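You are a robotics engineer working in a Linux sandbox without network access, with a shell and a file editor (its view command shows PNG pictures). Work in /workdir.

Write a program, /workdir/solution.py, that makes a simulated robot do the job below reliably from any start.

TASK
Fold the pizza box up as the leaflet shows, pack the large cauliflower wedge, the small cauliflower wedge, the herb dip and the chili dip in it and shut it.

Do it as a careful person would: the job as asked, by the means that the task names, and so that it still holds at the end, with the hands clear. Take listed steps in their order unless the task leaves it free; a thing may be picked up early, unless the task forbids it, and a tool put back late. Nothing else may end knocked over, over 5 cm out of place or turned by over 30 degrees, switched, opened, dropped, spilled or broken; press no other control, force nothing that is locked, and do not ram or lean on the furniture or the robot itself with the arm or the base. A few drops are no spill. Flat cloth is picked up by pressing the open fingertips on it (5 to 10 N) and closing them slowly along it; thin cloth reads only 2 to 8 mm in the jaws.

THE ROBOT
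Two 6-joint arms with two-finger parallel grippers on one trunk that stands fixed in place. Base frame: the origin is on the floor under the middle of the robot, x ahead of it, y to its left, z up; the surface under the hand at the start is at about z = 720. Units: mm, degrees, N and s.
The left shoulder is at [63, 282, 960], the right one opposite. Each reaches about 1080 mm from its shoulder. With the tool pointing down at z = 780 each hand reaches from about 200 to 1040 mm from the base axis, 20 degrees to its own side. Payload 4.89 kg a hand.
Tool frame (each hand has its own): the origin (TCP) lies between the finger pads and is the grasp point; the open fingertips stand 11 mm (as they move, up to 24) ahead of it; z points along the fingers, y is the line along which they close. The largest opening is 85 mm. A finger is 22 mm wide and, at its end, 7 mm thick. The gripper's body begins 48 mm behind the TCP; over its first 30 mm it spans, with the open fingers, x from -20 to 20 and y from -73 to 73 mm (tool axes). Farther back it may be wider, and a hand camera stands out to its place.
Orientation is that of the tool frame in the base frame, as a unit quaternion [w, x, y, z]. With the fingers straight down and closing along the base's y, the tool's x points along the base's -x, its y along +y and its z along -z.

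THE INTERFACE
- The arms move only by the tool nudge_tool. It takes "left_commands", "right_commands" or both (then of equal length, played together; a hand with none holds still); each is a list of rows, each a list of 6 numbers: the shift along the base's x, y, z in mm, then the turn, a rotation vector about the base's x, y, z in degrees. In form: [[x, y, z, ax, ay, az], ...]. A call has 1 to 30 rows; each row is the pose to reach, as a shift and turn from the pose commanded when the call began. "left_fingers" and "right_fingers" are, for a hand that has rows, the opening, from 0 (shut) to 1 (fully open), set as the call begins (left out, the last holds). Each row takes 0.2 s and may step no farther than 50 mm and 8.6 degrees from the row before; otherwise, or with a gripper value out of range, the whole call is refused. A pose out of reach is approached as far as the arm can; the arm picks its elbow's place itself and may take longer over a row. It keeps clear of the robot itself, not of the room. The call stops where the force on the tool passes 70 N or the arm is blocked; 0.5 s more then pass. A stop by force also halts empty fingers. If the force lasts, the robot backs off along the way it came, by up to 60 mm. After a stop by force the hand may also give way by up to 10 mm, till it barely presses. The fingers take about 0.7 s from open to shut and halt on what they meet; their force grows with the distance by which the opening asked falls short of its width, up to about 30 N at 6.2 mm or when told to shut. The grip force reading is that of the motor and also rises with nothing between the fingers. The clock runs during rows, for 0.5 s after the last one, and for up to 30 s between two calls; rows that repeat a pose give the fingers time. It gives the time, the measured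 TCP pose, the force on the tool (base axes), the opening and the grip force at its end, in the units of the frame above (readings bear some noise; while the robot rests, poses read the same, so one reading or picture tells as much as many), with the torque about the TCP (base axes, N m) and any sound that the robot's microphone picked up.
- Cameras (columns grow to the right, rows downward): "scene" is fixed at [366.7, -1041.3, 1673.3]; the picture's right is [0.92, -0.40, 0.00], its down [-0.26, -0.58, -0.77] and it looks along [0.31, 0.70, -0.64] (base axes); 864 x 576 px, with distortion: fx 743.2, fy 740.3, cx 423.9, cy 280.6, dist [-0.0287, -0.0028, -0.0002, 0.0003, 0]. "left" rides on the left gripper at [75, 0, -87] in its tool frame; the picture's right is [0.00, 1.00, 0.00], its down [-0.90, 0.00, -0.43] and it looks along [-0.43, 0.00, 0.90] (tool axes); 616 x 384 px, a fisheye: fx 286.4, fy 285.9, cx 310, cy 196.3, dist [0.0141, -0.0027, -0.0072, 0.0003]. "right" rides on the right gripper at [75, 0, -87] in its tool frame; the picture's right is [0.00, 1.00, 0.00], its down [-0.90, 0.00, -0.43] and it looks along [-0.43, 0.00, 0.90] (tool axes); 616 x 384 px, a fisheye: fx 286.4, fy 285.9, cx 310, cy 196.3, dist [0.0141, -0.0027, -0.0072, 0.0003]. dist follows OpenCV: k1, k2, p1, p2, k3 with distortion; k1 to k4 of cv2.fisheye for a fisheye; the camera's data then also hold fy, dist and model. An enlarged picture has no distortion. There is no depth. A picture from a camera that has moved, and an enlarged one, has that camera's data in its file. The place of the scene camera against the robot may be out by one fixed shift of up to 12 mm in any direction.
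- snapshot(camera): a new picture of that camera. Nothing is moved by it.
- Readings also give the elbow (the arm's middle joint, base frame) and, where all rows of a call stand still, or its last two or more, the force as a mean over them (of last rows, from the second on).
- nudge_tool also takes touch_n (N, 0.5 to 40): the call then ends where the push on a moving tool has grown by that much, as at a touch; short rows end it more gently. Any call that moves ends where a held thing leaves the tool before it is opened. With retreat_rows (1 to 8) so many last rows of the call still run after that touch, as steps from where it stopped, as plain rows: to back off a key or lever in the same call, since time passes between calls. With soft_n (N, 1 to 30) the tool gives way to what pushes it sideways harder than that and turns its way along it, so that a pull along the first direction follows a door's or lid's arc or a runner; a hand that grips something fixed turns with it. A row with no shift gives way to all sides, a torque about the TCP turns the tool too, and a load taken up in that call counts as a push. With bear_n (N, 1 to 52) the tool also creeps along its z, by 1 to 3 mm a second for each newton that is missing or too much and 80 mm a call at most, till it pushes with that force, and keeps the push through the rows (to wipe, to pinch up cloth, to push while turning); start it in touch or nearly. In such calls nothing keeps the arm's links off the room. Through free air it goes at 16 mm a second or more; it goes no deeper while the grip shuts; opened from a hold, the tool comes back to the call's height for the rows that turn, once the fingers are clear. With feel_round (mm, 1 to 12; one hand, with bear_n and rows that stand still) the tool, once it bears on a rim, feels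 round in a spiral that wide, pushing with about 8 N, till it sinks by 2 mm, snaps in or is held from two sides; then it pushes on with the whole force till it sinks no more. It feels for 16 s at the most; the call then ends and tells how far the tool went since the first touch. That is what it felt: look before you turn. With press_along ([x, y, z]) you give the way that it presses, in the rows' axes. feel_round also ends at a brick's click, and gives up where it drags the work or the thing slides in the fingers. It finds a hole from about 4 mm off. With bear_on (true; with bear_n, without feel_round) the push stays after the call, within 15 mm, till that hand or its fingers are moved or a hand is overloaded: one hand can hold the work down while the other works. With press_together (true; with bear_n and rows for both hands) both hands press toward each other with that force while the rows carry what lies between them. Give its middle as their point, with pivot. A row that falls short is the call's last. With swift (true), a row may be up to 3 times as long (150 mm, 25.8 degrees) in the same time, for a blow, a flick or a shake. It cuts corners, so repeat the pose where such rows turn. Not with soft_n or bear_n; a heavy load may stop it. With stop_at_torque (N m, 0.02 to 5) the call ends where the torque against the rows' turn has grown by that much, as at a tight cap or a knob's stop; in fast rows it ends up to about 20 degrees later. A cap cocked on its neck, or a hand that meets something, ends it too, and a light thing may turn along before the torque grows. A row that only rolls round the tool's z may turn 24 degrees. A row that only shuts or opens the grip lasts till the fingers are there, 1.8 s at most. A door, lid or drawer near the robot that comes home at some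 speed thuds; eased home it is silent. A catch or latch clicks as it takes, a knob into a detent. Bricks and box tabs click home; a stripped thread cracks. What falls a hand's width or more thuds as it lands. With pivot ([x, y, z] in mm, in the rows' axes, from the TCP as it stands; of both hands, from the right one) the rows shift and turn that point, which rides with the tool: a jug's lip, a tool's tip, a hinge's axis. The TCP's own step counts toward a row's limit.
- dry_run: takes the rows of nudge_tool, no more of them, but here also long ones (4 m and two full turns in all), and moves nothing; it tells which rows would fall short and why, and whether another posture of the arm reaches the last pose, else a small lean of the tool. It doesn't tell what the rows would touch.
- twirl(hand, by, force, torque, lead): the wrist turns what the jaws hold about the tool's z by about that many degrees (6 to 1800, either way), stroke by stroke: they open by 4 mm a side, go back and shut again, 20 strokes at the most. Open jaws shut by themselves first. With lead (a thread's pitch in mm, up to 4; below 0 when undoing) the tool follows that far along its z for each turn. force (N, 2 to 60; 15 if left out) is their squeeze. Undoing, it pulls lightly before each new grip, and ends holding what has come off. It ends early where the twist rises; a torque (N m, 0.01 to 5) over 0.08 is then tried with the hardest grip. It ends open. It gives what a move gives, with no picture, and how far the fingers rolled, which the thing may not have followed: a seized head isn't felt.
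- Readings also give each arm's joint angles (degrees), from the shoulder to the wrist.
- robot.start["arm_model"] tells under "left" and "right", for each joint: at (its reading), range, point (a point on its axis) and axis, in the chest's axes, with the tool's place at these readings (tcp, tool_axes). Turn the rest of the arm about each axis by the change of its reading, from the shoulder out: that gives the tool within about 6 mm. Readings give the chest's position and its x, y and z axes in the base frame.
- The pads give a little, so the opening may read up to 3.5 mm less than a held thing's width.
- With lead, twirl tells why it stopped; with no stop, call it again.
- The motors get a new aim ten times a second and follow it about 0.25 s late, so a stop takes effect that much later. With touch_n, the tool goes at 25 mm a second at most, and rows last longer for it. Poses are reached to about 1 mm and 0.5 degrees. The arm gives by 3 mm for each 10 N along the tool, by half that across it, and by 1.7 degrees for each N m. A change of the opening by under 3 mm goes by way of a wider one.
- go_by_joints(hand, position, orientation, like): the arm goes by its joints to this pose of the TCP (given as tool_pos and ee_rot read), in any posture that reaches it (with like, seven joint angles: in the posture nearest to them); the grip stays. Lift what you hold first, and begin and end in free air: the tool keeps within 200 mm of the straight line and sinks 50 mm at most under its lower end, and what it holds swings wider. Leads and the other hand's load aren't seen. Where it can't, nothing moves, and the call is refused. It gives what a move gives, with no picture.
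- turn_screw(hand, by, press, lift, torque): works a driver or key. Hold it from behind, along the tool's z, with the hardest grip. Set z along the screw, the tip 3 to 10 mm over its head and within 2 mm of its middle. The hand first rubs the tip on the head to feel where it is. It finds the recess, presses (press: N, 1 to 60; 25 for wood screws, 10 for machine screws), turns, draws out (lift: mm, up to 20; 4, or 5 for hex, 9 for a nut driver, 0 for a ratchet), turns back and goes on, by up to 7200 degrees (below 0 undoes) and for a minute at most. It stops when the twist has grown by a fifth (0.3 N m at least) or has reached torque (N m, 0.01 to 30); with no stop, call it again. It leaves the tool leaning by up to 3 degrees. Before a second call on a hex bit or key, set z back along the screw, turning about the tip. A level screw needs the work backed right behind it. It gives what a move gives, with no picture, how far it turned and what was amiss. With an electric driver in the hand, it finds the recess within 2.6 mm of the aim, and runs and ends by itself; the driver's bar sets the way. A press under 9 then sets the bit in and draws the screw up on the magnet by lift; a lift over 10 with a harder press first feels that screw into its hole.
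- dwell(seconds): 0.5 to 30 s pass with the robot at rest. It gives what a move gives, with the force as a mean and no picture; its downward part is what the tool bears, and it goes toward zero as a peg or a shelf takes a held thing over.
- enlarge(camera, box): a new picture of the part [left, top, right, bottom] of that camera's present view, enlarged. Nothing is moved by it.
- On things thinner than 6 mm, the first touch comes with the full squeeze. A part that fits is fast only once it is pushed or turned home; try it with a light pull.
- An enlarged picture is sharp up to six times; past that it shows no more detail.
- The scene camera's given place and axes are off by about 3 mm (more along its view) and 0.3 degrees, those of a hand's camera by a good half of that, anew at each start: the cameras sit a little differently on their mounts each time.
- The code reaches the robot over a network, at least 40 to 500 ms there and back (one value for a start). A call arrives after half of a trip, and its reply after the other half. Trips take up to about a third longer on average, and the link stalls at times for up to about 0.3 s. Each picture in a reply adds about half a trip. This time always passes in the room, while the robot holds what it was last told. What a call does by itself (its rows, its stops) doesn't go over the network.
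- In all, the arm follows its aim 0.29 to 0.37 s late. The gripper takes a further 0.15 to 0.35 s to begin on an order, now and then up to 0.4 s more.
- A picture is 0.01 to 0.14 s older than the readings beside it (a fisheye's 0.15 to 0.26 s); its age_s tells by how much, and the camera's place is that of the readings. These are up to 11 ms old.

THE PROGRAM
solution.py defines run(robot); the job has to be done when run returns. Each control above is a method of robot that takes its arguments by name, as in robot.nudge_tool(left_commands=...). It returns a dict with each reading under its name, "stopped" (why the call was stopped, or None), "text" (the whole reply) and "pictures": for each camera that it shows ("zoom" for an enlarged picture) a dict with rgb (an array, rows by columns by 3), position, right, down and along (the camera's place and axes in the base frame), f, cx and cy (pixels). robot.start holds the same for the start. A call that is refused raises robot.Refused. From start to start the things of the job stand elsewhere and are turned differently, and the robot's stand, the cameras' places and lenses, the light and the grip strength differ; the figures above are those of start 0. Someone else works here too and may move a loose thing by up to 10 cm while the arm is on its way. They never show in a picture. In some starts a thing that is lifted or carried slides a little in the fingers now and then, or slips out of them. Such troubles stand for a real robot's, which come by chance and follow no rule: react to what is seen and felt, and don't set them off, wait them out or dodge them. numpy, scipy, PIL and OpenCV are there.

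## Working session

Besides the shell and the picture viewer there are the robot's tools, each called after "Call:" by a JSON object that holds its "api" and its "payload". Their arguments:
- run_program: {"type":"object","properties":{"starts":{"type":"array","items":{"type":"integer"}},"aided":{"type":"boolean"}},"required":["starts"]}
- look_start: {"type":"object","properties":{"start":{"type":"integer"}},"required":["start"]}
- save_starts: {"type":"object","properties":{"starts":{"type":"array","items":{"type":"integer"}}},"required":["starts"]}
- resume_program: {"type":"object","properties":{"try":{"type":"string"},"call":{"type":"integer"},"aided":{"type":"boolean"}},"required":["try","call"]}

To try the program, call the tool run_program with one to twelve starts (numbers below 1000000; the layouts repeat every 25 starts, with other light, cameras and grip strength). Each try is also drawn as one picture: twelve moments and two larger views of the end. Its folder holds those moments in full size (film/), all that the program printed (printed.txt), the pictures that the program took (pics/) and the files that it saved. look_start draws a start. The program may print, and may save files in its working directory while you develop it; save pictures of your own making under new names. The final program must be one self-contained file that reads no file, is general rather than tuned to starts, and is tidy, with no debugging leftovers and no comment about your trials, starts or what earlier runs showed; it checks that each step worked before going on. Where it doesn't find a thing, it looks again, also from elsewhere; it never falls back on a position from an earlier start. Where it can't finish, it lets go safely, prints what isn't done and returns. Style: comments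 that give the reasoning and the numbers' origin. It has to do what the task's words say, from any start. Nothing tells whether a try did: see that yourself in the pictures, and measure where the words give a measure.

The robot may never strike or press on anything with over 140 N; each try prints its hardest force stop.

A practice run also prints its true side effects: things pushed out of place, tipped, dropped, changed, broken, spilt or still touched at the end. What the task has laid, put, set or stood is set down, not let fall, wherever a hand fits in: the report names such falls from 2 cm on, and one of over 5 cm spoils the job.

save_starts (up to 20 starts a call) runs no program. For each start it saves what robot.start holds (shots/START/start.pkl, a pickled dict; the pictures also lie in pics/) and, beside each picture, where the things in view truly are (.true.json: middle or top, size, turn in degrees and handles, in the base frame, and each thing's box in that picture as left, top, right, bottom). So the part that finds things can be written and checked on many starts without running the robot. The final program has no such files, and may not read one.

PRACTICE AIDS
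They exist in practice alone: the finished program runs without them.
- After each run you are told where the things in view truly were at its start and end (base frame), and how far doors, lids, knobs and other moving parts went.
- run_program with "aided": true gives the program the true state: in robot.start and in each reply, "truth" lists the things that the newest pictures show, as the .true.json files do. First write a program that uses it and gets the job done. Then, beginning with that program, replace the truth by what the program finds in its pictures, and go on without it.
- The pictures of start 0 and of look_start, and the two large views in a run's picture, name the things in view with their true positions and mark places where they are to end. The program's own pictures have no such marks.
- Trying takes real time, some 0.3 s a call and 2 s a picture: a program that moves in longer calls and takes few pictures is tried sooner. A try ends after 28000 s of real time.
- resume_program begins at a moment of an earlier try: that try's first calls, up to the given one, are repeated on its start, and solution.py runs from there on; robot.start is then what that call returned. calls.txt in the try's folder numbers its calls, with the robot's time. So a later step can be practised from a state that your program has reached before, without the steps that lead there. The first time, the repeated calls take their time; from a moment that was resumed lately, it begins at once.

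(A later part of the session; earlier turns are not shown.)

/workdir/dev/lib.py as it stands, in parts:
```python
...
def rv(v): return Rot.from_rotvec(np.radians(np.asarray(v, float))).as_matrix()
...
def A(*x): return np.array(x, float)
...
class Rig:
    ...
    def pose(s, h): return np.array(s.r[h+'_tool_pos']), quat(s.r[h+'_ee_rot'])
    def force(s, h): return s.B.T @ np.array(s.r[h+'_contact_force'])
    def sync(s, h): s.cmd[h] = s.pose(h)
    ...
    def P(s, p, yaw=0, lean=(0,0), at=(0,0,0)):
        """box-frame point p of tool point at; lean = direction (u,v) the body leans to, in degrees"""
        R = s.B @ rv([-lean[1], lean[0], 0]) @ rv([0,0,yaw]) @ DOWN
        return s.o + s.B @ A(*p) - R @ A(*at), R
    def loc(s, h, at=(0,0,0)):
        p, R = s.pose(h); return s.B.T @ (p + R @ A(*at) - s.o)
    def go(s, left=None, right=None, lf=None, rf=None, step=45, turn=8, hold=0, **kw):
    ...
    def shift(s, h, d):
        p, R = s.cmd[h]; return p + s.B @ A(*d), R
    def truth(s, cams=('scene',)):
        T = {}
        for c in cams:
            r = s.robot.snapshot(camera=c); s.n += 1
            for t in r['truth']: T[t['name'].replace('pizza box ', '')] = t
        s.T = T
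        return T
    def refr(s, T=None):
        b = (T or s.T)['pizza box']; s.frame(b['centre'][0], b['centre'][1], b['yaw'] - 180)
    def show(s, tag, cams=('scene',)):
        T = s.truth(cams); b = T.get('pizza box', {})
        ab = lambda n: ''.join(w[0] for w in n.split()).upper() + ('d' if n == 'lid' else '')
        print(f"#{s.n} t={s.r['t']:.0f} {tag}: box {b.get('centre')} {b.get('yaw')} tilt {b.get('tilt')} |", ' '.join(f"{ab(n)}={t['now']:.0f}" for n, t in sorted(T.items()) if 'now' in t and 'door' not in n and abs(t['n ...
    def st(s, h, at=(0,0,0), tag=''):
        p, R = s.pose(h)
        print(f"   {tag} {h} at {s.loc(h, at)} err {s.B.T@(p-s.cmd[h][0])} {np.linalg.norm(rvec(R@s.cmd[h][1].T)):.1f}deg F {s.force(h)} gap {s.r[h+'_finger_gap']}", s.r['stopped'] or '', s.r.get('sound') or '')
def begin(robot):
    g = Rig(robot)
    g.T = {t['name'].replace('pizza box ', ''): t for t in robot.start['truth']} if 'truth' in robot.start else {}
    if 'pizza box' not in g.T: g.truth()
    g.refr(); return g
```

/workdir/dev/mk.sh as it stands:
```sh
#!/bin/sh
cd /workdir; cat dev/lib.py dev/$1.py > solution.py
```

Call:
{"api": "run_program", "payload": {"starts": [2], "aided": true}}

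```text
start 2: the program ran to its end; ended at 12 s after 9 calls; force stops 0; side effects: pizza box is still touched; picture: runs/004_start2/film.png
truly, at the start (base frame, mm): pizza box middle [724.0, -69.0, 721.0], turned -180.0 degrees; large cauliflower wedge middle [861.0, 253.0, 734.0], turned 82.0 degrees; pizza box inside top [724.0, -70.0, 723.0], turned -180.0 degrees; small cauliflower wedge middle [774.0, 267.0, 734.0], turned -98.0 degrees; herb dip middle [949.0, 201.0, 734.0], turned 82.0 degrees; chili dip middle [961.0, 282.0, 734.0], turned 82.0 degrees; pizza box right back ear middle [596.0, -202.0, 721.0], turned to 0.0 degrees (shut 90.0, open 0.0); door lever middle [439.0, 622.0, 1021.0], turned to -0.0 degrees (shut 0.0, open 40.0); pizza box right side middle [595.0, -70.0, 721.0], turned to 0.0 degrees (shut 90.0, open 0.0); pizza box back wall middle [725.0, -203.0, 721.0], turned to -0.0 degrees (shut 90.0, open 0.0); pizza box right lid wing middle [607.0, -336.0, 721.0], turned to 0.0 degrees (shut 90.0, open 0.0); pizza box right front ear middle [594.0, 63.0, 721.0], turned to -0.0 degrees (shut 90.0, open 0.0); pizza box lid middle [726.0, -332.0, 721.0], turned to 0.0 degrees (shut 90.0, open 0.0); pizza box front wall middle [723.0, 66.0, 721.0], turned to -0.0 degrees (shut 90.0, open 0.0); pizza box inner wall middle [723.0, 127.0, 721.0], turned to 0.0 degrees (shut 90.0, open 0.0); pizza box wall top middle [723.0, 97.0, 721.0], turned to -0.0 degrees (shut 90.0, open 0.0)
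truly, at the end (base frame, mm): pizza box middle [725.0, -70.0, 721.0], turned -180.0 degrees; large cauliflower wedge middle [861.0, 253.0, 734.0], turned 82.0 degrees; pizza box inside top [725.0, -72.0, 723.0], turned -180.0 degrees; small cauliflower wedge middle [774.0, 267.0, 734.0], turned -98.0 degrees; herb dip middle [949.0, 201.0, 734.0], turned 82.0 degrees; chili dip middle [961.0, 282.0, 734.0], turned 82.0 degrees; pizza box front wall middle [724.0, 64.0, 721.0], turned to 0.0 degrees (shut 90.0, open 0.0); pizza box right side middle [596.0, -71.0, 721.0], turned to 0.0 degrees (shut 90.0, open 0.0); pizza box right back ear middle [597.0, -204.0, 722.0], turned to 0.0 degrees (shut 90.0, open 0.0); pizza box wall top middle [724.0, 95.0, 722.0], turned to -0.0 degrees (shut 90.0, open 0.0); pizza box inner wall middle [724.0, 125.0, 722.0], turned to -0.0 degrees (shut 90.0, open 0.0); pizza box left front ear middle [853.0, 63.0, 722.0], turned to 0.0 degrees (shut 90.0, open 0.0); pizza box right front ear middle [595.0, 61.0, 722.0], turned to 0.0 degrees (shut 90.0, open 0.0); pizza box left side middle [854.0, -69.0, 722.0], turned to 0.0 degrees (shut 90.0, open 0.0); pizza box back wall middle [726.0, -205.0, 721.0], turned to 0.0 degrees (shut 90.0, open 0.0); pizza box right lid wing middle [608.0, -338.0, 722.0], turned to 0.0 degrees (shut 90.0, open 0.0)
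truly, parts that move: pizza box right back ear turns from 90 (shut) to 0 (open) degrees: 0 at the start, 0 to 0 on the way, 0 at the end; door lever turns from 0 (shut) to 40 (open) degrees: -0 at the start, -0 to -0 on the way, -0 at the end; pizza box right side turns from 90 (shut) to 0 (open) degrees: 0 at the start, 0 to 0 on the way, 0 at the end; pizza box back wall turns from 90 (shut) to 0 (open) degrees: -0 at the start, -0 to -0 on the way, 0 at the end; pizza box right lid wing turns from 90 (shut) to 0 (open) degrees: 0 at the start, 0 to 0 on the way, 0 at the end; pizza box right front ear turns from 90 (shut) to 0 (open) degrees: -0 at the start, -0 to -0 on the way, 0 at the end; pizza box lid turns from 90 (shut) to 0 (open) degrees: 0 at the start, 0 to 0 on the way, 0 at the end; pizza box front wall turns from 90 (shut) to 0 (open) degrees: -0 at the start, -0 to -0 on the way, 0 at the end
_force', 'left_wrist_torque', 'left_finger_gap', 'left_grasp_force', 'left_joint angles', 'left_elbow', 'right_tool_pos', 'right_ee_rot', 'right_contact_force', 'right_wrist_torque', 'right_finger_gap', 'right_grasp_force', 'right_joint angles', 'right_elbow', 'chest position', 'chest axes', 'truth', 'pictures', 'arm_model']
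    left at [ 1.5 72.6 60.8] err [1.5 2.6 0.8] 0.2deg F [-0.2 -0.3 -0.6] gap 85.4  
    right at [-172.8  -59.8   59.4] err [ 2.2  0.2 -0.6] 0.0deg F [-0.6 -0.1  0.7] gap 0.1  
    left at [ 0.4 71.  16.8] err [0. 0. 0.] 0.0deg F [ 0.2 -0.1  0.7] gap 85.4 stopped in row 4 (left hand): the force on the tool changed by as much as was asked; the commanded pose now lies on the row's line, as far along as the tool got 
t: 6.1
left_tool_pos: [724.4, 2.0, 736.8]
left_ee_rot: [-0.123, -0.696, 0.697, -0.123]
left_contact_force: [0.2, -0.1, 0.7]
left_wrist_torque: [0.03, 0.01, -0.02]
left_finger_gap: 85.4
left_grasp_force: 0.2
left_joint angles: [16.4, 53.1, 0.0, 78.6, 137.6, 70.8, 107.3]
left_elbow: [383.6, 316.8, 1214.5]
right_tool_pos: [551.2, -128.7, 779.5]
right_ee_rot: [-0.123, 0.696, -0.696, 0.123]
right_contact_force: [0.0, 0.6, 0.6]
right_wrist_torque: [-0.02, -0.01, -0.01]
right_finger_gap: 0.1
right_grasp_force: 34.2
right_joint angles: [20.0, 30.5, 0.0, 123.3, 172.6, 96.7, -71.1]
right_elbow: [259.8, -341.2, 1324.9]
left joints allow a turn about the tool's z of: [280.0, -60.0]
chest position: [0.1, -0.1, 960.1]
chest axes: [[1.0, 0.0, 0.0], [0.0, 1.0, 0.0], [0.0, 0.0, 1.0]]
stopped in row 4 (left hand): the force on the tool changed by as much as was asked; the commanded pose now lies on the row's line, as far along as the tool got
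    left at [ 1.7 69.3 16.2] err [0. 0. 0.] 0.0deg F [-2.2  6.1 19.2] gap 85.8  
t: 8.3 chest axes: [[1.0, 0.0, 0.0005], [0.0, 1.0, -0.0001], [-0.0005, 0.0001, 1.0]]
    right at [-169.5  -58.9   32.2] err [0.5 1.1 0.2] 0.0deg F [0.5 0.3 0.6] gap 0.1  
    right at [-169.2  -59.9   23.8] err [0. 0. 0.] 0.0deg F [-1.1  0.5  0.3] gap 0.1 stopped in row 5 (right hand): the force on the tool changed by as much as was asked; the commanded pose now lies on the row's line, as far along as the tool got 
#9 t=11 x: box [725.0, -70.0, 721.0] -180.0 tilt 0 | 
['back wall', 'chili dip', 'front wall', 'herb dip', 'inner wall', 'inside', 'large cauliflower wedge', 'left front ear', 'left side', 'pizza box', 'right back ear', 'right front ear', 'right lid wing', 'right side', 'small cauliflower wedge', 'wall top']
done
```

```bash
cd /workdir; cat $(ls -d runs/* | tail -1)/printed.txt
```

```text
['stopped', 'text', 't', 'left_tool_pos', 'left_ee_rot', 'left_contact_force', 'left_wrist_torque', 'left_finger_gap', 'left_grasp_force', 'left_joint angles', 'left_elbow', 'right_tool_pos', 'right_ee_rot', 'right_contact_force', 'right_wrist_torque', 'right_finger_gap', 'right_grasp_force', 'right_joint angles', 'right_elbow', 'chest position', 'chest axes', 'truth', 'pictures', 'arm_model']
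    left at [ 1.5 72.6 60.8] err [1.5 2.6 0.8] 0.2deg F [-0.2 -0.3 -0.6] gap 85.4  
    right at [-172.8  -59.8   59.4] err [ 2.2  0.2 -0.6] 0.0deg F [-0.6 -0.1  0.7] gap 0.1  
    left at [ 0.4 71.  16.8] err [0. 0. 0.] 0.0deg F [ 0.2 -0.1  0.7] gap 85.4 stopped in row 4 (left hand): the force on the tool changed by as much as was asked; the commanded pose now lies on the row's line, as far along as the tool got 
t: 6.1
left_tool_pos: [724.4, 2.0, 736.8]
left_ee_rot: [-0.123, -0.696, 0.697, -0.123]
left_contact_force: [0.2, -0.1, 0.7]
left_wrist_torque: [0.03, 0.01, -0.02]
left_finger_gap: 85.4
left_grasp_force: 0.2
left_joint angles: [16.4, 53.1, 0.0, 78.6, 137.6, 70.8, 107.3]
left_elbow: [383.6, 316.8, 1214.5]
right_tool_pos: [551.2, -128.7, 779.5]
right_ee_rot: [-0.123, 0.696, -0.696, 0.123]
right_contact_force: [0.0, 0.6, 0.6]
right_wrist_torque: [-0.02, -0.01, -0.01]
right_finger_gap: 0.1
right_grasp_force: 34.2
right_joint angles: [20.0, 30.5, 0.0, 123.3, 172.6, 96.7, -71.1]
right_elbow: [259.8, -341.2, 1324.9]
left joints allow a turn about the tool's z of: [280.0, -60.0]
chest position: [0.1, -0.1, 960.1]
chest axes: [[1.0, 0.0, 0.0], [0.0, 1.0, 0.0], [0.0, 0.0, 1.0]]
stopped in row 4 (left hand): the force on the tool changed by as much as was asked; the commanded pose now lies on the row's line, as far along as the tool got
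    left at [ 1.7 69.3 16.2] err [0. 0. 0.] 0.0deg F [-2.2  6.1 19.2] gap 85.8  
t: 8.3 chest axes: [[1.0, 0.0, 0.0005], [0.0, 1.0, -0.0001], [-0.0005, 0.0001, 1.0]]
    right at [-169.5  -58.9   32.2] err [0.5 1.1 0.2] 0.0deg F [0.5 0.3 0.6] gap 0.1  
    right at [-169.2  -59.9   23.8] err [0. 0. 0.] 0.0deg F [-1.1  0.5  0.3] gap 0.1 stopped in row 5 (right hand): the force on the tool changed by as much as was asked; the commanded pose now lies on the row's line, as far along as the tool got 
#9 t=11 x: box [725.0, -70.0, 721.0] -180.0 tilt 0 | 
['back wall', 'chili dip', 'front wall', 'herb dip', 'inner wall', 'inside', 'large cauliflower wedge', 'left front ear', 'left side', 'pizza box', 'right back ear', 'right front ear', 'right lid wing', 'right side', 'small cauliflower wedge', 'wall top']
done
```

```bash
cd /workdir; python3 - <<'E'
s=open('dev/lib.py').read()
s=s.replace("s.r['stopped'] or ''","(s.r['stopped'] or '')[:16]")
open('dev/lib.py','w').write(s)
E
cat > dev/e1.py <<'E'
def run(robot):
    g = begin(robot)
    tip=(0,0,23.5)
    g.go(left=g.P((0,70,60), 90, (0,20)), right=g.P((-172,-60,40), 90, at=tip), rf=0)
    g.st('right',tip); g.r=robot.dwell(seconds=1); g.st('right',tip); g.sync('left'); g.sync('right')
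    g.go(left=g.P((0,70,22), 90, (0,20)), right=g.P((-172,-60,8), 90, at=tip), hold=1); g.st('right',tip)
    g.go(left=g.P((0,70,5), 90, (0,20)), touch_n=3, step=3)
    g.go(left=g.cmd['left'], bear_n=25, bear_on=True, hold=6)
    g.go(right=g.P((-172,-60,-8), 90, at=tip), touch_n=3, step=3); g.st('right',tip)
    g.go(right=g.shift('right',(0,0,0.7))); g.st('right',tip)
    g.go(right=g.shift('right',(20,0,0)), touch_n=4, step=3); g.st('right',tip)
    p0=g.loc('right',tip); R=54.8
    prev=0
    for th in (0,5,10,20,30,45,60):
        path=[g.P(p0+A(R-(R-1.5)*np.cos(np.radians(t)),0,(R-1.5)*np.sin(np.radians(t))),90,at=tip) for t in np.linspace(prev,th,4)[1:]]
        g.go(right=path, hold=3); prev=th
        g.st('right',tip); g.show(th)
    print('done')
E
dev/mk.sh e1
```

```text
(no output)
```

Call:
{"api": "run_program", "payload": {"starts": [2], "aided": true}}

```text
start 2: the program ran to its end; ended at 28 s after 22 calls; force stops 0; side effects: pizza box is still touched; picture: runs/005_start2/film.png
truly, at the start (base frame, mm): pizza box middle [724.0, -69.0, 721.0], turned -180.0 degrees; large cauliflower wedge middle [861.0, 253.0, 734.0], turned 82.0 degrees; pizza box inside top [724.0, -70.0, 723.0], turned -180.0 degrees; small cauliflower wedge middle [774.0, 267.0, 734.0], turned -98.0 degrees; herb dip middle [949.0, 201.0, 734.0], turned 82.0 degrees; chili dip middle [961.0, 282.0, 734.0], turned 82.0 degrees; pizza box right back ear middle [596.0, -202.0, 721.0], turned to 0.0 degrees (shut 90.0, open 0.0); door lever middle [439.0, 622.0, 1021.0], turned to -0.0 degrees (shut 0.0, open 40.0); pizza box right side middle [595.0, -70.0, 721.0], turned to 0.0 degrees (shut 90.0, open 0.0); pizza box back wall middle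 [725.0, -203.0, 721.0], turned to -0.0 degrees (shut 90.0, open 0.0); pizza box right lid wing middle [607.0, -336.0, 721.0], turned to 0.0 degrees (shut 90.0, open 0.0); pizza box right front ear middle [594.0, 63.0, 721.0], turned to -0.0 degrees (shut 90.0, open 0.0); pizza box lid middle [726.0, -332.0, 721.0], turned to 0.0 degrees (shut 90.0, open 0.0); pizza box front wall middle [723.0, 66.0, 721.0], turned to -0.0 degrees (shut 90.0, open 0.0); pizza box inner wall middle [723.0, 127.0, 721.0], turned to 0.0 degrees (shut 90.0, open 0.0); pizza box wall top middle [723.0, 97.0, 721.0], turned to -0.0 degrees (shut 90.0, open 0.0)
truly, at the end (base frame, mm): pizza box middle [726.0, -71.0, 721.0], turned -180.0 degrees; large cauliflower wedge middle [861.0, 253.0, 734.0], turned 82.0 degrees; pizza box inside top [726.0, -73.0, 723.0], turned -180.0 degrees; small cauliflower wedge middle [774.0, 267.0, 734.0], turned -98.0 degrees; herb dip middle [949.0, 201.0, 734.0], turned 82.0 degrees; chili dip middle [961.0, 282.0, 734.0], turned 82.0 degrees; pizza box front wall middle [725.0, 63.0, 722.0], turned to 0.0 degrees (shut 90.0, open 0.0); pizza box right side middle [596.0, -72.0, 722.0], turned to 0.0 degrees (shut 90.0, open 0.0); pizza box wall top middle [725.0, 94.0, 722.0], turned to -0.0 degrees (shut 90.0, open 0.0); pizza box right back ear middle [598.0, -205.0, 722.0], turned to 0.0 degrees (shut 90.0, open 0.0); pizza box inner wall middle [724.0, 124.0, 722.0], turned to -0.0 degrees (shut 90.0, open 0.0); pizza box right front ear middle [596.0, 61.0, 722.0], turned to 0.0 degrees (shut 90.0, open 0.0); pizza box left front ear middle [854.0, 62.0, 722.0], turned to 0.0 degrees (shut 90.0, open 0.0); pizza box left side middle [855.0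, -70.0, 722.0], turned to 0.0 degrees (shut 90.0, open 0.0); pizza box back wall middle [727.0, -205.0, 721.0], turned to 0.0 degrees (shut 90.0, open 0.0); pizza box right lid wing middle [608.0, -339.0, 722.0], turned to 0.0 degrees (shut 90.0, open 0.0)
truly, parts that move: pizza box right back ear turns from 90 (shut) to 0 (open) degrees: 0 at the start, 0 to 0 on the way, 0 at the end; door lever turns from 0 (shut) to 40 (open) degrees: -0 at the start, -0 to -0 on the way, -0 at the end; pizza box right side turns from 90 (shut) to 0 (open) degrees: 0 at the start, 0 to 0 on the way, 0 at the end; pizza box back wall turns from 90 (shut) to 0 (open) degrees: -0 at the start, -0 to -0 on the way, 0 at the end; pizza box right lid wing turns from 90 (shut) to 0 (open) degrees: 0 at the start, 0 to 0 on the way, 0 at the end; pizza box right front ear turns from 90 (shut) to 0 (open) degrees: -0 at the start, -0 to -0 on the way, 0 at the end; pizza box lid turns from 90 (shut) to 0 (open) degrees: 0 at the start, 0 to 0 on the way, 0 at the end; pizza box front wall turns from 90 (shut) to 0 (open) degrees: -0 at the start, -0 to -0 on the way, 0 at the end
    right at [-169.8  -59.9   39.7] err [ 2.2  0.2 -0.3] 0.3deg F [ 0.7 -0.3  0.1] gap 0.1  
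    right at [-169.9  -59.7   39.7] err [ 2.1  0.4 -0.3] 0.3deg F [ 0.7 -0.4 -0.2] gap 0.1  
    right at [-174.8  -58.3    6.3] err [-2.8  1.6 -1.7] 0.4deg F [-0.1  0.6  0.6] gap 0.1  
    right at [-175.5  -58.1    0.4] err [0. 0. 0.] 0.0deg F [-0.1  0.4 -0.9] gap 0.1 stopped in row 5 
    right at [-175.4  -59.1    0.6] err [ 0.1 -1.  -0.5] 0.2deg F [-0.4  0.4 -0.4] gap 0.1  
    right at [-175.5  -58.9    0.7] err [0. 0. 0.] 0.0deg F [ 0.4  0.1 -0.2] gap 0.1 stopped in row 2 
    right at [-173.6  -59.     0.3] err [ 0.4 -0.2 -0.4] 0.4deg F [-0.8  0.1  2.5] gap 0.1  
#9 t=15 0: box [726.0, -71.0, 721.0] -180.0 tilt 0 | 
    right at [-172.9  -59.4    4.5] err [ 0.9 -0.6 -0.8] 0.4deg F [-0.3 -0.6  0.3] gap 0.1  
#11 t=17 5: box [726.0, -71.0, 721.0] -180.0 tilt 0 | 
    right at [-171.1  -58.6    8.9] err [ 2.1  0.2 -1.1] 0.3deg F [-0.5 -0.2  0.4] gap 0.1  
#13 t=19 10: box [726.0, -71.0, 721.0] -180.0 tilt 0 | 
    right at [-169.2  -58.1   19.2] err [1.6 0.9 0.3] 0.2deg F [-0.4  0.5  0.4] gap 0.1  
#15 t=22 20: box [726.0, -71.0, 721.0] -180.0 tilt 0 | 
    right at [-165.9  -58.6   26.5] err [ 1.   0.4 -0.9] 0.2deg F [ 0.5  0.2 -0.7] gap 0.1  
#17 t=24 30: box [726.0, -71.0, 721.0] -180.0 tilt 0 | 
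    right at [-156.9  -59.3   38. ] err [ 1.5 -0.3 -0.4] 0.2deg F [0.5 0.2 0.4] gap 0.1  
#19 t=26 45: box [726.0, -71.0, 721.0] -180.0 tilt 0 | 
    right at [-145.8  -58.2   46.3] err [ 1.5  0.8 -0.6] 0.2deg F [-0.7  0.1 -0.5] gap 0.1  
#21 t=28 60: box [726.0, -71.0, 721.0] -180.0 tilt 0 | 
done
```

```bash
cd /workdir; cat > dev/e1.py <<'E'
def run(robot):
    g = begin(robot)
    tip=(0,0,23.5)
    g.go(left=g.P((0,50,22), 90, (0,20)), right=g.P((-168,-50,10), 90, at=tip), rf=0, hold=1)
    g.go(left=g.P((0,50,5), 90, (0,20)), touch_n=3, step=3)
    g.go(left=g.cmd['left'], bear_n=25, bear_on=True, hold=6)
    g.go(right=g.shift('right',(0,0,-18)), touch_n=3, step=3); g.st('right',tip)
    for i in range(8):
        g.go(right=g.shift('right',(1.5,0,0)),hold=2); g.st('right',tip)
        if g.force('right')[0]<-6: break
    p0=g.loc('right',tip); R=54.8
    prev=0
    c0=g.cmd['right']
    for th in (5,10,20,30,45,60):
        path=[(c0[0]+g.B@A(R-R*np.cos(np.radians(t)),0,R*np.sin(np.radians(t))),c0[1]) for t in np.linspace(prev,th,4)[1:]]
        g.go(right=path, hold=3); prev=th
        g.st('right',tip); g.show(th)
    print('done')
E
dev/mk.sh e1
```

```text
(no output)
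```

Call:
{"api": "run_program", "payload": {"starts": [2], "aided": true}}

```text
start 2: the program ran to its end; ended at 31 s after 23 calls; force stops 0; side effects: pizza box is still touched; picture: runs/006_start2/film.png
truly, at the start (base frame, mm): pizza box middle [724.0, -69.0, 721.0], turned -180.0 degrees; large cauliflower wedge middle [861.0, 253.0, 734.0], turned 82.0 degrees; pizza box inside top [724.0, -70.0, 723.0], turned -180.0 degrees; small cauliflower wedge middle [774.0, 267.0, 734.0], turned -98.0 degrees; herb dip middle [949.0, 201.0, 734.0], turned 82.0 degrees; chili dip middle [961.0, 282.0, 734.0], turned 82.0 degrees; pizza box right back ear middle [596.0, -202.0, 721.0], turned to 0.0 degrees (shut 90.0, open 0.0); door lever middle [439.0, 622.0, 1021.0], turned to -0.0 degrees (shut 0.0, open 40.0); pizza box right side middle [595.0, -70.0, 721.0], turned to 0.0 degrees (shut 90.0, open 0.0); pizza box back wall middle [725.0, -203.0, 721.0], turned to -0.0 degrees (shut 90.0, open 0.0); pizza box right lid wing middle [607.0, -336.0, 721.0], turned to 0.0 degrees (shut 90.0, open 0.0); pizza box right front ear middle [594.0, 63.0, 721.0], turned to -0.0 degrees (shut 90.0, open 0.0); pizza box lid middle [726.0, -332.0, 721.0], turned to 0.0 degrees (shut 90.0, open 0.0); pizza box front wall middle [723.0, 66.0, 721.0], turned to -0.0 degrees (shut 90.0, open 0.0); pizza box inner wall middle [723.0, 127.0, 721.0], turned to 0.0 degrees (shut 90.0, open 0.0); pizza box wall top middle [723.0, 97.0, 721.0], turned to -0.0 degrees (shut 90.0, open 0.0)
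truly, at the end (base frame, mm): pizza box middle [728.0, -72.0, 721.0], turned -179.0 degrees; large cauliflower wedge middle [861.0, 253.0, 734.0], turned 82.0 degrees; pizza box inside top [728.0, -74.0, 723.0], turned -179.0 degrees; small cauliflower wedge middle [774.0, 267.0, 734.0], turned -98.0 degrees; herb dip middle [949.0, 201.0, 734.0], turned 82.0 degrees; chili dip middle [961.0, 282.0, 734.0], turned 82.0 degrees; pizza box right side middle [598.0, -74.0, 721.0], turned to 0.0 degrees (shut 90.0, open 0.0); pizza box front wall middle [726.0, 62.0, 721.0], turned to 0.0 degrees (shut 90.0, open 0.0); pizza box right back ear middle [600.0, -206.0, 722.0], turned to 0.0 degrees (shut 90.0, open 0.0); pizza box wall top middle [726.0, 93.0, 722.0], turned to -0.0 degrees (shut 90.0, open 0.0); pizza box left side middle [857.0, -70.0, 722.0], turned to 0.0 degrees (shut 90.0, open 0.0); pizza box inner wall middle [725.0, 123.0, 722.0], turned to -0.0 degrees (shut 90.0, open 0.0); pizza box left front ear middle [855.0, 62.0, 722.0], turned to 0.0 degrees (shut 90.0, open 0.0); pizza box right front ear middle [597.0, 59.0, 722.0], turned to 0.0 degrees (shut 90.0, open 0.0); pizza box back wall middle [729.0, -206.0, 721.0], turned to 0.0 degrees (shut 90.0, open 0.0); pizza box left back ear middle [858.0, -203.0, 722.0], turned to 0.0 degrees (shut 90.0, open 0.0)
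truly, parts that move: pizza box right back ear turns from 90 (shut) to 0 (open) degrees: 0 at the start, 0 to 0 on the way, 0 at the end; door lever turns from 0 (shut) to 40 (open) degrees: -0 at the start, -0 to -0 on the way, -0 at the end; pizza box right side turns from 90 (shut) to 0 (open) degrees: 0 at the start, 0 to 8.1 on the way, 0 at the end; pizza box back wall turns from 90 (shut) to 0 (open) degrees: -0 at the start, -0 to -0 on the way, 0 at the end; pizza box right lid wing turns from 90 (shut) to 0 (open) degrees: 0 at the start, 0 to 0 on the way, 0 at the end; pizza box right front ear turns from 90 (shut) to 0 (open) degrees: -0 at the start, -0 to -0 on the way, 0 at the end; pizza box lid turns from 90 (shut) to 0 (open) degrees: 0 at the start, 0 to 0 on the way, 0 at the end; pizza box front wall turns from 90 (shut) to 0 (open) degrees: -0 at the start, -0 to -0 on the way, 0 at the end
    right at [-166.   -49.1    0.5] err [0. 0. 0.] 0.0deg F [0.2 0.7 0.2] gap 0.1 stopped in row 5 
    right at [-164.   -49.4    0.7] err [ 0.5 -0.3  0.2] 0.0deg F [ 0.3 -0.2  0. ] gap 0.1  
    right at [-162.5  -48.4    1.1] err [0.5 0.7 0.6] 0.0deg F [-0.1  0.4 -0.9] gap 0.1  
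    right at [-160.7  -49.8    0.4] err [ 0.8 -0.7 -0.1] 0.0deg F [ 0.1 -0.  -0.2] gap 0.1  
    right at [-160.8  -49.3    0.7] err [-0.8 -0.2  0.2] 0.1deg F [-2.5 -1.6 -0.7] gap 0.1  
    right at [-160.4  -49.4    0.7] err [-1.9 -0.3  0.2] 0.2deg F [-4.2 -0.6  1.9] gap 0.1  
    right at [-159.5  -49.8    0.7] err [-2.4 -0.7  0.2] 0.3deg F [-5.6 -1.6  2.8] gap 0.1  
    right at [-158.   -50.1    0.4] err [-2.4 -1.  -0.1] 0.4deg F [-9.8 -3.1  2.7] gap 0.1  
    right at [-157.3  -50.5    5.1] err [-1.8 -1.3 -0.2] 0.5deg F [-8.7 -3.4 -1.7] gap 0.1  
#13 t=20 5: box [727.0, -72.0, 721.0] -179.0 tilt 0 | RS=5
    right at [-156.9  -50.2    8.7] err [-2.1 -1.1 -1.3] 0.4deg F [-5.7 -2.1 -3.6] gap 0.1  
#15 t=22 10: box [728.0, -72.0, 721.0] -179.0 tilt 0 | RS=8
    right at [-152.3  -49.9   19.4] err [-0.1 -0.8  0.2] 0.0deg F [ 0.4 -0.1  0.3] gap 0.1  
#17 t=24 20: box [728.0, -72.0, 721.0] -179.0 tilt 0 | 
    right at [-148.   -49.9   27.4] err [ 0.2 -0.8 -0.5] 0.0deg F [ 0.1  0.4 -0.4] gap 0.1  
#19 t=26 30: box [728.0, -72.0, 721.0] -179.0 tilt 0 | 
    right at [-138.7  -49.2   39.3] err [ 0.7 -0.1  0.1] 0.0deg F [-0.3 -0.7 -0.2] gap 0.1  
#21 t=28 45: box [728.0, -72.0, 721.0] -179.0 tilt 0 | 
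    right at [-127.8  -48.8   47.9] err [ 0.3  0.3 -0.1] 0.0deg F [-0.1 -0.4  0.1] gap 0.1  
#23 t=31 60: box [728.0, -72.0, 721.0] -179.0 tilt 0 | 
done
```

```bash
cd /workdir; cat > dev/e1.py <<'E'
def run(robot):
    g = begin(robot)
    tip=(0,0,23.5)
    g.go(left=g.P((0,20,22), 90, (10,25)), right=g.P((-168,-20,10), 90, at=tip), rf=0, hold=1)
    g.go(left=g.shift('left',(0,0,-20)), touch_n=3, step=3)
    g.go(left=g.cmd['left'], bear_n=40, bear_on=True, hold=6)
    g.go(right=g.shift('right',(0,0,-18)), touch_n=3, step=3); g.st('right',tip)
    for i in range(8):
        g.go(right=g.shift('right',(3,0,0)),hold=2); g.st('right',tip)
        if g.force('right')[0]<-14: break
    R=54.8
    prev=0
    c0=g.cmd['right']
    for th in (5,10,15,20,30,45,60,75):
        path=[(c0[0]+g.B@A(R-R*np.cos(np.radians(t)),0,R*np.sin(np.radians(t))),c0[1]) for t in np.linspace(prev,th,4)[1:]]
        g.go(right=path, hold=3); prev=th
        g.st('right',tip); g.show(th)
    g.go(right=g.shift('right',(-60,0,0))); g.show('free')
    print('done')
E
dev/mk.sh e1
```

```text
(no output)
```

Call:
{"api": "run_program", "payload": {"starts": [2], "aided": true}}

```text
start 2: the program ran to its end; ended at 38 s after 30 calls; force stops 0; side effects: pizza box is still touched; picture: runs/007_start2/film.png
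truly, at the start (base frame, mm): pizza box middle [724.0, -69.0, 721.0], turned -180.0 degrees; large cauliflower wedge middle [861.0, 253.0, 734.0], turned 82.0 degrees; pizza box inside top [724.0, -70.0, 723.0], turned -180.0 degrees; small cauliflower wedge middle [774.0, 267.0, 734.0], turned -98.0 degrees; herb dip middle [949.0, 201.0, 734.0], turned 82.0 degrees; chili dip middle [961.0, 282.0, 734.0], turned 82.0 degrees; pizza box right back ear middle [596.0, -202.0, 721.0], turned to 0.0 degrees (shut 90.0, open 0.0); door lever middle [439.0, 622.0, 1021.0], turned to -0.0 degrees (shut 0.0, open 40.0); pizza box right side middle [595.0, -70.0, 721.0], turned to 0.0 degrees (shut 90.0, open 0.0); pizza box back wall middle [725.0, -203.0, 721.0], turned to -0.0 degrees (shut 90.0, open 0.0); pizza box right lid wing middle [607.0, -336.0, 721.0], turned to 0.0 degrees (shut 90.0, open 0.0); pizza box right front ear middle [594.0, 63.0, 721.0], turned to -0.0 degrees (shut 90.0, open 0.0); pizza box lid middle [726.0, -332.0, 721.0], turned to 0.0 degrees (shut 90.0, open 0.0); pizza box front wall middle [723.0, 66.0, 721.0], turned to -0.0 degrees (shut 90.0, open 0.0); pizza box inner wall middle [723.0, 127.0, 721.0], turned to 0.0 degrees (shut 90.0, open 0.0); pizza box wall top middle [723.0, 97.0, 721.0], turned to -0.0 degrees (shut 90.0, open 0.0)
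truly, at the end (base frame, mm): pizza box middle [714.0, -80.0, 721.0], turned -180.0 degrees; large cauliflower wedge middle [861.0, 253.0, 734.0], turned 82.0 degrees; pizza box inside top [714.0, -82.0, 723.0], turned -180.0 degrees; small cauliflower wedge middle [774.0, 267.0, 734.0], turned -98.0 degrees; herb dip middle [949.0, 201.0, 734.0], turned 82.0 degrees; chili dip middle [961.0, 282.0, 734.0], turned 82.0 degrees; pizza box right side middle [585.0, -81.0, 721.0], turned to 0.0 degrees (shut 90.0, open 0.0); pizza box front wall middle [713.0, 54.0, 722.0], turned to 0.1 degrees (shut 90.0, open 0.0); pizza box left side middle [843.0, -79.0, 722.0], turned to 0.1 degrees (shut 90.0, open 0.0); pizza box wall top middle [713.0, 85.0, 722.0], turned to -0.0 degrees (shut 90.0, open 0.0); pizza box right back ear middle [586.0, -214.0, 722.0], turned to 0.1 degrees (shut 90.0, open 0.0); pizza box back wall middle [715.0, -215.0, 721.0], turned to 0.0 degrees (shut 90.0, open 0.0); pizza box right front ear middle [584.0, 51.0, 722.0], turned to 0.1 degrees (shut 90.0, open 0.0); pizza box left front ear middle [842.0, 53.0, 722.0], turned to 0.1 degrees (shut 90.0, open 0.0); pizza box inner wall middle [713.0, 115.0, 722.0], turned to -0.0 degrees (shut 90.0, open 0.0); pizza box left back ear middle [844.0, -212.0, 722.0], turned to 0.1 degrees (shut 90.0, open 0.0)
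truly, parts that move: pizza box right back ear turns from 90 (shut) to 0 (open) degrees: 0 at the start, 0 to 0.1 on the way, 0.1 at the end; door lever turns from 0 (shut) to 40 (open) degrees: -0 at the start, -0 to -0 on the way, -0 at the end; pizza box right side turns from 90 (shut) to 0 (open) degrees: 0 at the start, 0 to 0 on the way, 0 at the end; pizza box back wall turns from 90 (shut) to 0 (open) degrees: -0 at the start, -0 to -0 on the way, 0 at the end; pizza box right lid wing turns from 90 (shut) to 0 (open) degrees: 0 at the start, 0 to 0 on the way, 0 at the end; pizza box right front ear turns from 90 (shut) to 0 (open) degrees: -0 at the start, -0 to 0.1 on the way, 0.1 at the end; pizza box lid turns from 90 (shut) to 0 (open) degrees: 0 at the start, 0 to 0 on the way, 0 at the end; pizza box front wall turns from 90 (shut) to 0 (open) degrees: -0 at the start, -0 to 0.1 on the way, 0.1 at the end
    right at [-165.3  -19.1    3.2] err [0. 0. 0.] 0.0deg F [1.6 0.9 1.1] gap 0.3 stopped in row 4 
    right at [-162.9  -19.3    3.1] err [-0.6 -0.2 -0.1] 0.0deg F [-0.8  1.1  1. ] gap 0.3  
    right at [-159.1  -19.     3.6] err [0.2 0.1 0.4] 0.0deg F [0.4 0.4 0.3] gap 0.3  
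    right at [-156.4  -19.     3.3] err [-0.1  0.1  0.1] 0.0deg F [-0.2  0.8  1.3] gap 0.3  
    right at [-154.3  -19.3    3.5] err [-1.  -0.2  0.3] 0.0deg F [-0.9  0.9  1.8] gap 0.3  
    right at [-151.2  -19.6    3.4] err [-0.8 -0.5  0.2] 0.1deg F [-3.5  0.1  3.9] gap 0.3  
    right at [-147.8  -19.8    3.2] err [-0.4 -0.7  0. ] 0.1deg F [-2.5 -1.   4.2] gap 0.3  
    right at [-144.7  -19.8    3.2] err [-0.3 -0.7  0. ] 0.1deg F [-3.   0.1  4.2] gap 0.3  
    right at [-141.5  -19.5    3.3] err [-0.1 -0.4  0.1] 0.1deg F [-2.8 -1.1  5.2] gap 0.3  
    right at [-141.8  -20.4    6.8] err [-0.7 -1.3 -1.2] 0.0deg F [ 0.9 -0.  -0.2] gap 0.3  
#14 t=22 5: box [715.0, -80.0, 721.0] -180.0 tilt 0 | 
    right at [-140.7  -19.9   11.7] err [-0.2 -0.8 -1. ] 0.0deg F [-0.6 -0.6 -0.3] gap 0.3  
#16 t=24 10: box [715.0, -80.0, 721.0] -180.0 tilt 0 | 
    right at [-139.4  -20.    16.3] err [ 0.  -0.9 -1.1] 0.0deg F [-0.5 -0.8 -0.3] gap 0.3  
#18 t=26 15: box [714.0, -80.0, 721.0] -180.0 tilt 0 | 
    right at [-137.5  -19.3   21.2] err [ 0.5 -0.2 -0.7] 0.0deg F [0.1 0.2 0.2] gap 0.3  
#20 t=28 20: box [714.0, -80.0, 721.0] -180.0 tilt 0 | 
    right at [-133.4  -19.1   30. ] err [ 0.6 -0.  -0.6] 0.0deg F [0.4 0.5 0.4] gap 0.3  
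#22 t=30 30: box [714.0, -80.0, 721.0] -180.0 tilt 0 | 
    right at [-126.2  -19.8   42.2] err [-1.  -0.7  0.3] 0.0deg F [ 0.2 -0.  -0.3] gap 0.3  
#24 t=32 45: box [714.0, -80.0, 721.0] -180.0 tilt 0 | 
    right at [-113.8  -19.8   50.3] err [ 0.1 -0.7 -0.4] 0.0deg F [-0.2  0.3  0.2] gap 0.3  
#26 t=35 60: box [714.0, -80.0, 721.0] -180.0 tilt 0 | 
    right at [-101.2  -19.4   55.4] err [-0.5 -0.3 -0.7] 0.0deg F [-0.3  0.3  0.5] gap 0.3  
#28 t=37 75: box [714.0, -80.0, 721.0] -180.0 tilt 0 | 
#30 t=38 free: box [714.0, -80.0, 721.0] -180.0 tilt 0 | 
done
```

```bash
cd /workdir; sed -i "s/g.P((0,20,22), 90, (10,25))/g.P((0,20,22), 90, (0,25))/; s/bear_n=40, bear_on=True, hold=6)/bear_n=40, bear_on=True, hold=6, press_along=[0,0,-1]); g.st('left')/" dev/e1.py; dev/mk.sh e1
```

```text
(no output)
```

Call:
{"api": "run_program", "payload": {"starts": [2], "aided": true}}

```text
start 2: the program ran to its end; ended at 35 s after 27 calls; force stops 0; side effects: pizza box is still touched; picture: runs/008_start2/film.png
truly, at the start (base frame, mm): pizza box middle [724.0, -69.0, 721.0], turned -180.0 degrees; large cauliflower wedge middle [861.0, 253.0, 734.0], turned 82.0 degrees; pizza box inside top [724.0, -70.0, 723.0], turned -180.0 degrees; small cauliflower wedge middle [774.0, 267.0, 734.0], turned -98.0 degrees; herb dip middle [949.0, 201.0, 734.0], turned 82.0 degrees; chili dip middle [961.0, 282.0, 734.0], turned 82.0 degrees; pizza box right back ear middle [596.0, -202.0, 721.0], turned to 0.0 degrees (shut 90.0, open 0.0); door lever middle [439.0, 622.0, 1021.0], turned to -0.0 degrees (shut 0.0, open 40.0); pizza box right side middle [595.0, -70.0, 721.0], turned to 0.0 degrees (shut 90.0, open 0.0); pizza box back wall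 middle [725.0, -203.0, 721.0], turned to -0.0 degrees (shut 90.0, open 0.0); pizza box right lid wing middle [607.0, -336.0, 721.0], turned to 0.0 degrees (shut 90.0, open 0.0); pizza box right front ear middle [594.0, 63.0, 721.0], turned to -0.0 degrees (shut 90.0, open 0.0); pizza box lid middle [726.0, -332.0, 721.0], turned to 0.0 degrees (shut 90.0, open 0.0); pizza box front wall middle [723.0, 66.0, 721.0], turned to -0.0 degrees (shut 90.0, open 0.0); pizza box inner wall middle [723.0, 127.0, 721.0], turned to 0.0 degrees (shut 90.0, open 0.0); pizza box wall top middle [723.0, 97.0, 721.0], turned to -0.0 degrees (shut 90.0, open 0.0)
truly, at the end (base frame, mm): pizza box middle [728.0, -69.0, 721.0], turned -179.0 degrees; large cauliflower wedge middle [861.0, 253.0, 734.0], turned 82.0 degrees; pizza box inside top [728.0, -71.0, 723.0], turned -179.0 degrees; small cauliflower wedge middle [774.0, 267.0, 734.0], turned -98.0 degrees; herb dip middle [949.0, 201.0, 734.0], turned 82.0 degrees; chili dip middle [961.0, 282.0, 734.0], turned 82.0 degrees; pizza box right side middle [599.0, -71.0, 721.0], turned to 0.0 degrees (shut 90.0, open 0.0); pizza box front wall middle [727.0, 65.0, 721.0], turned to 0.0 degrees (shut 90.0, open 0.0); pizza box left side middle [858.0, -68.0, 721.0], turned to 0.0 degrees (shut 90.0, open 0.0); pizza box wall top middle [727.0, 96.0, 722.0], turned to -0.0 degrees (shut 90.0, open 0.0); pizza box right back ear middle [601.0, -203.0, 722.0], turned to 0.1 degrees (shut 90.0, open 0.0); pizza box back wall middle [730.0, -204.0, 721.0], turned to 0.0 degrees (shut 90.0, open 0.0); pizza box left front ear middle [856.0, 65.0, 722.0], turned to 0.0 degrees (shut 90.0, open 0.0); pizza box right front ear middle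 [598.0, 62.0, 722.0], turned to 0.0 degrees (shut 90.0, open 0.0); pizza box inner wall middle [726.0, 126.0, 722.0], turned to -0.0 degrees (shut 90.0, open 0.0); pizza box left back ear middle [859.0, -200.0, 722.0], turned to 0.0 degrees (shut 90.0, open 0.0)
truly, parts that move: pizza box right back ear turns from 90 (shut) to 0 (open) degrees: 0 at the start, 0 to 0.1 on the way, 0.1 at the end; door lever turns from 0 (shut) to 40 (open) degrees: -0 at the start, -0 to -0 on the way, -0 at the end; pizza box right side turns from 90 (shut) to 0 (open) degrees: 0 at the start, 0 to 11 on the way, 0 at the end; pizza box back wall turns from 90 (shut) to 0 (open) degrees: -0 at the start, -0 to -0 on the way, 0 at the end; pizza box right lid wing turns from 90 (shut) to 0 (open) degrees: 0 at the start, 0 to 0 on the way, 0 at the end; pizza box right front ear turns from 90 (shut) to 0 (open) degrees: -0 at the start, -0 to -0 on the way, 0 at the end; pizza box lid turns from 90 (shut) to 0 (open) degrees: 0 at the start, 0 to 0 on the way, 0 at the end; pizza box front wall turns from 90 (shut) to 0 (open) degrees: -0 at the start, -0 to -0 on the way, 0 at the end
    left at [ 1.5 21.3 16.4] err [0. 0. 0.] 0.0deg F [-9.2  4.8 41.4] gap 85.5  
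    right at [-166.1  -19.4    0.6] err [0. 0. 0.] 0.0deg F [-0.1  0.   1.9] gap 0.1 stopped in row 6 
    right at [-163.1  -19.2    0.2] err [ 0.   0.2 -0.4] 0.0deg F [-1.3  0.4  3.6] gap 0.1  
    right at [-161.2  -19.4    0.5] err [-0.9  0.  -0.1] 0.3deg F [-6.1 -1.7  1.9] gap 0.1  
    right at [-160.3  -19.5    0.4] err [-2.9  0.  -0.2] 0.7deg F [-11.8  -2.4   5.4] gap 0.1  
    right at [-159.5  -19.4    0.4] err [-5.1  0.  -0.2] 0.7deg F [-13.5  -1.4   7.5] gap 0.1  
    right at [-157.4  -20.1    0.5] err [-5.9 -0.6 -0.1] 1.0deg F [-18.9  -1.1   8.3] gap 0.1  
    right at [-156.9  -20.5    1.2] err [-5.6 -1.  -4.2] 1.0deg F [-13.4   0.   -0.2] gap 0.1  
#11 t=18 5: box [728.0, -69.0, 721.0] -179.0 tilt 0 | RS=1
    right at [-155.8  -20.3    5.2] err [-5.  -0.8 -4.9] 1.1deg F [-16.7  -3.3  -1. ] gap 0.1  
#13 t=20 10: box [728.0, -69.0, 721.0] -179.0 tilt 0 | RS=5
    right at [-154.7  -20.3   11.3] err [-5.  -0.8 -3.5] 1.2deg F [-17.1  -3.4  -1.1] gap 0.1  
#15 t=22 15: box [728.0, -69.0, 721.0] -179.0 tilt 0 | RS=11
    right at [-147.5  -20.5   17.4] err [ 0.4 -1.1 -1.9] 0.1deg F [-0.4  0.  -0.3] gap 0.1  
#17 t=25 20: box [728.0, -69.0, 721.0] -179.0 tilt 0 | 
    right at [-143.6  -20.    26.4] err [ 0.3 -0.6 -1.6] 0.1deg F [ 0.5 -0.3  0.5] gap 0.1  
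#19 t=27 30: box [728.0, -69.0, 721.0] -179.0 tilt 0 | 
    right at [-134.5  -19.6   37.1] err [ 0.6 -0.2 -2.2] 0.1deg F [ 0.4 -0.7 -0.8] gap 0.1  
#21 t=29 45: box [728.0, -69.0, 721.0] -179.0 tilt 0 | 
    right at [-122.7  -19.4   46.3] err [ 1.1 -0.  -1.8] 0.1deg F [ 0.4  0.3 -0.1] gap 0.1  
#23 t=31 60: box [728.0, -69.0, 721.0] -179.0 tilt 0 | 
    right at [-110.1  -19.1   52.3] err [ 0.5  0.3 -1.2] 0.1deg F [-0.6  1.   0.4] gap 0.1  
#25 t=33 75: box [728.0, -69.0, 721.0] -179.0 tilt 0 | 
#27 t=35 free: box [728.0, -69.0, 721.0] -179.0 tilt 0 | 
done
```

```bash
cd /workdir; cat >> dev/lib.py <<'E'
def hold(g, h, p, yaw, lean, n=30, f=1):
    key = 'lf' if h == 'left' else 'rf'
    tip = (0,0,11 if f == 1 else 23.5)
    g.go(**{h: g.P((p[0],p[1],14), yaw, lean, at=tip), key: f}, hold=1)
    g.go(**{h: g.shift(h,(0,0,-20))}, touch_n=3, step=3)
    g.go(**{h: g.cmd[h]}, bear_n=n, bear_on=True, hold=6, press_along=[0,0,-1])
def turn(g, pose, pt, axis, deg, follow=1.0, at=(0,0,0)):
    """pose after its point `at` is swung about a box-frame line; the tool turns by the share follow"""
    c = g.o + g.B @ A(*pt); a = g.B @ A(*axis)
    q = pose[0] + pose[1] @ A(*at)
    R = rv(a*deg*follow) @ pose[1]
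    return c + rv(a*deg) @ (q - c) - R @ A(*at), R
E
cat > dev/e1.py <<'E'
def run(robot):
    g = begin(robot)
    hold(g,'left',(0,20),90,(0,25),35)
    for yaw,half,lean,follow,N in ((90,7,0,0,9),(0,11,0,0,9),(90,7,0,1,9),(0,11,0,1,9),(0,11,8,1,10),(90,7,8,1,10)):
        g.truth(); g.refr()
        tip=A(0,0,23.5)+ (g.P((0,0,0),yaw)[1].T@g.B@A(half,0,0))
        g.go(right=g.P((-165,-50,10), yaw, (lean,0), at=tip), rf=0, hold=1)
        g.go(right=g.shift('right',(0,0,-18)), touch_n=2, step=3); g.st('right',tip)
        g.go(right=g.shift('right',(8,0,0)))
        g.go(right=g.cmd['right'], bear_n=N, press_along=list(g.B[:,0]), hold=6); g.st('right',tip)
        c0=g.cmd['right']
        g.go(right=[turn(g,c0,(-101.5,0,1.5),(0,1,0),t,follow,tip) for t in np.arange(3,25,3)],bear_n=N, press_along=list(g.B[:,0]))
        g.st('right',tip); g.show((yaw,lean,follow,N))
        g.go(right=g.shift('right',(-20,0,0))); g.show('free')
        if g.T['right side']['now']>1: break
    print('done')
E
dev/mk.sh e1
```

```text
(no output)
```

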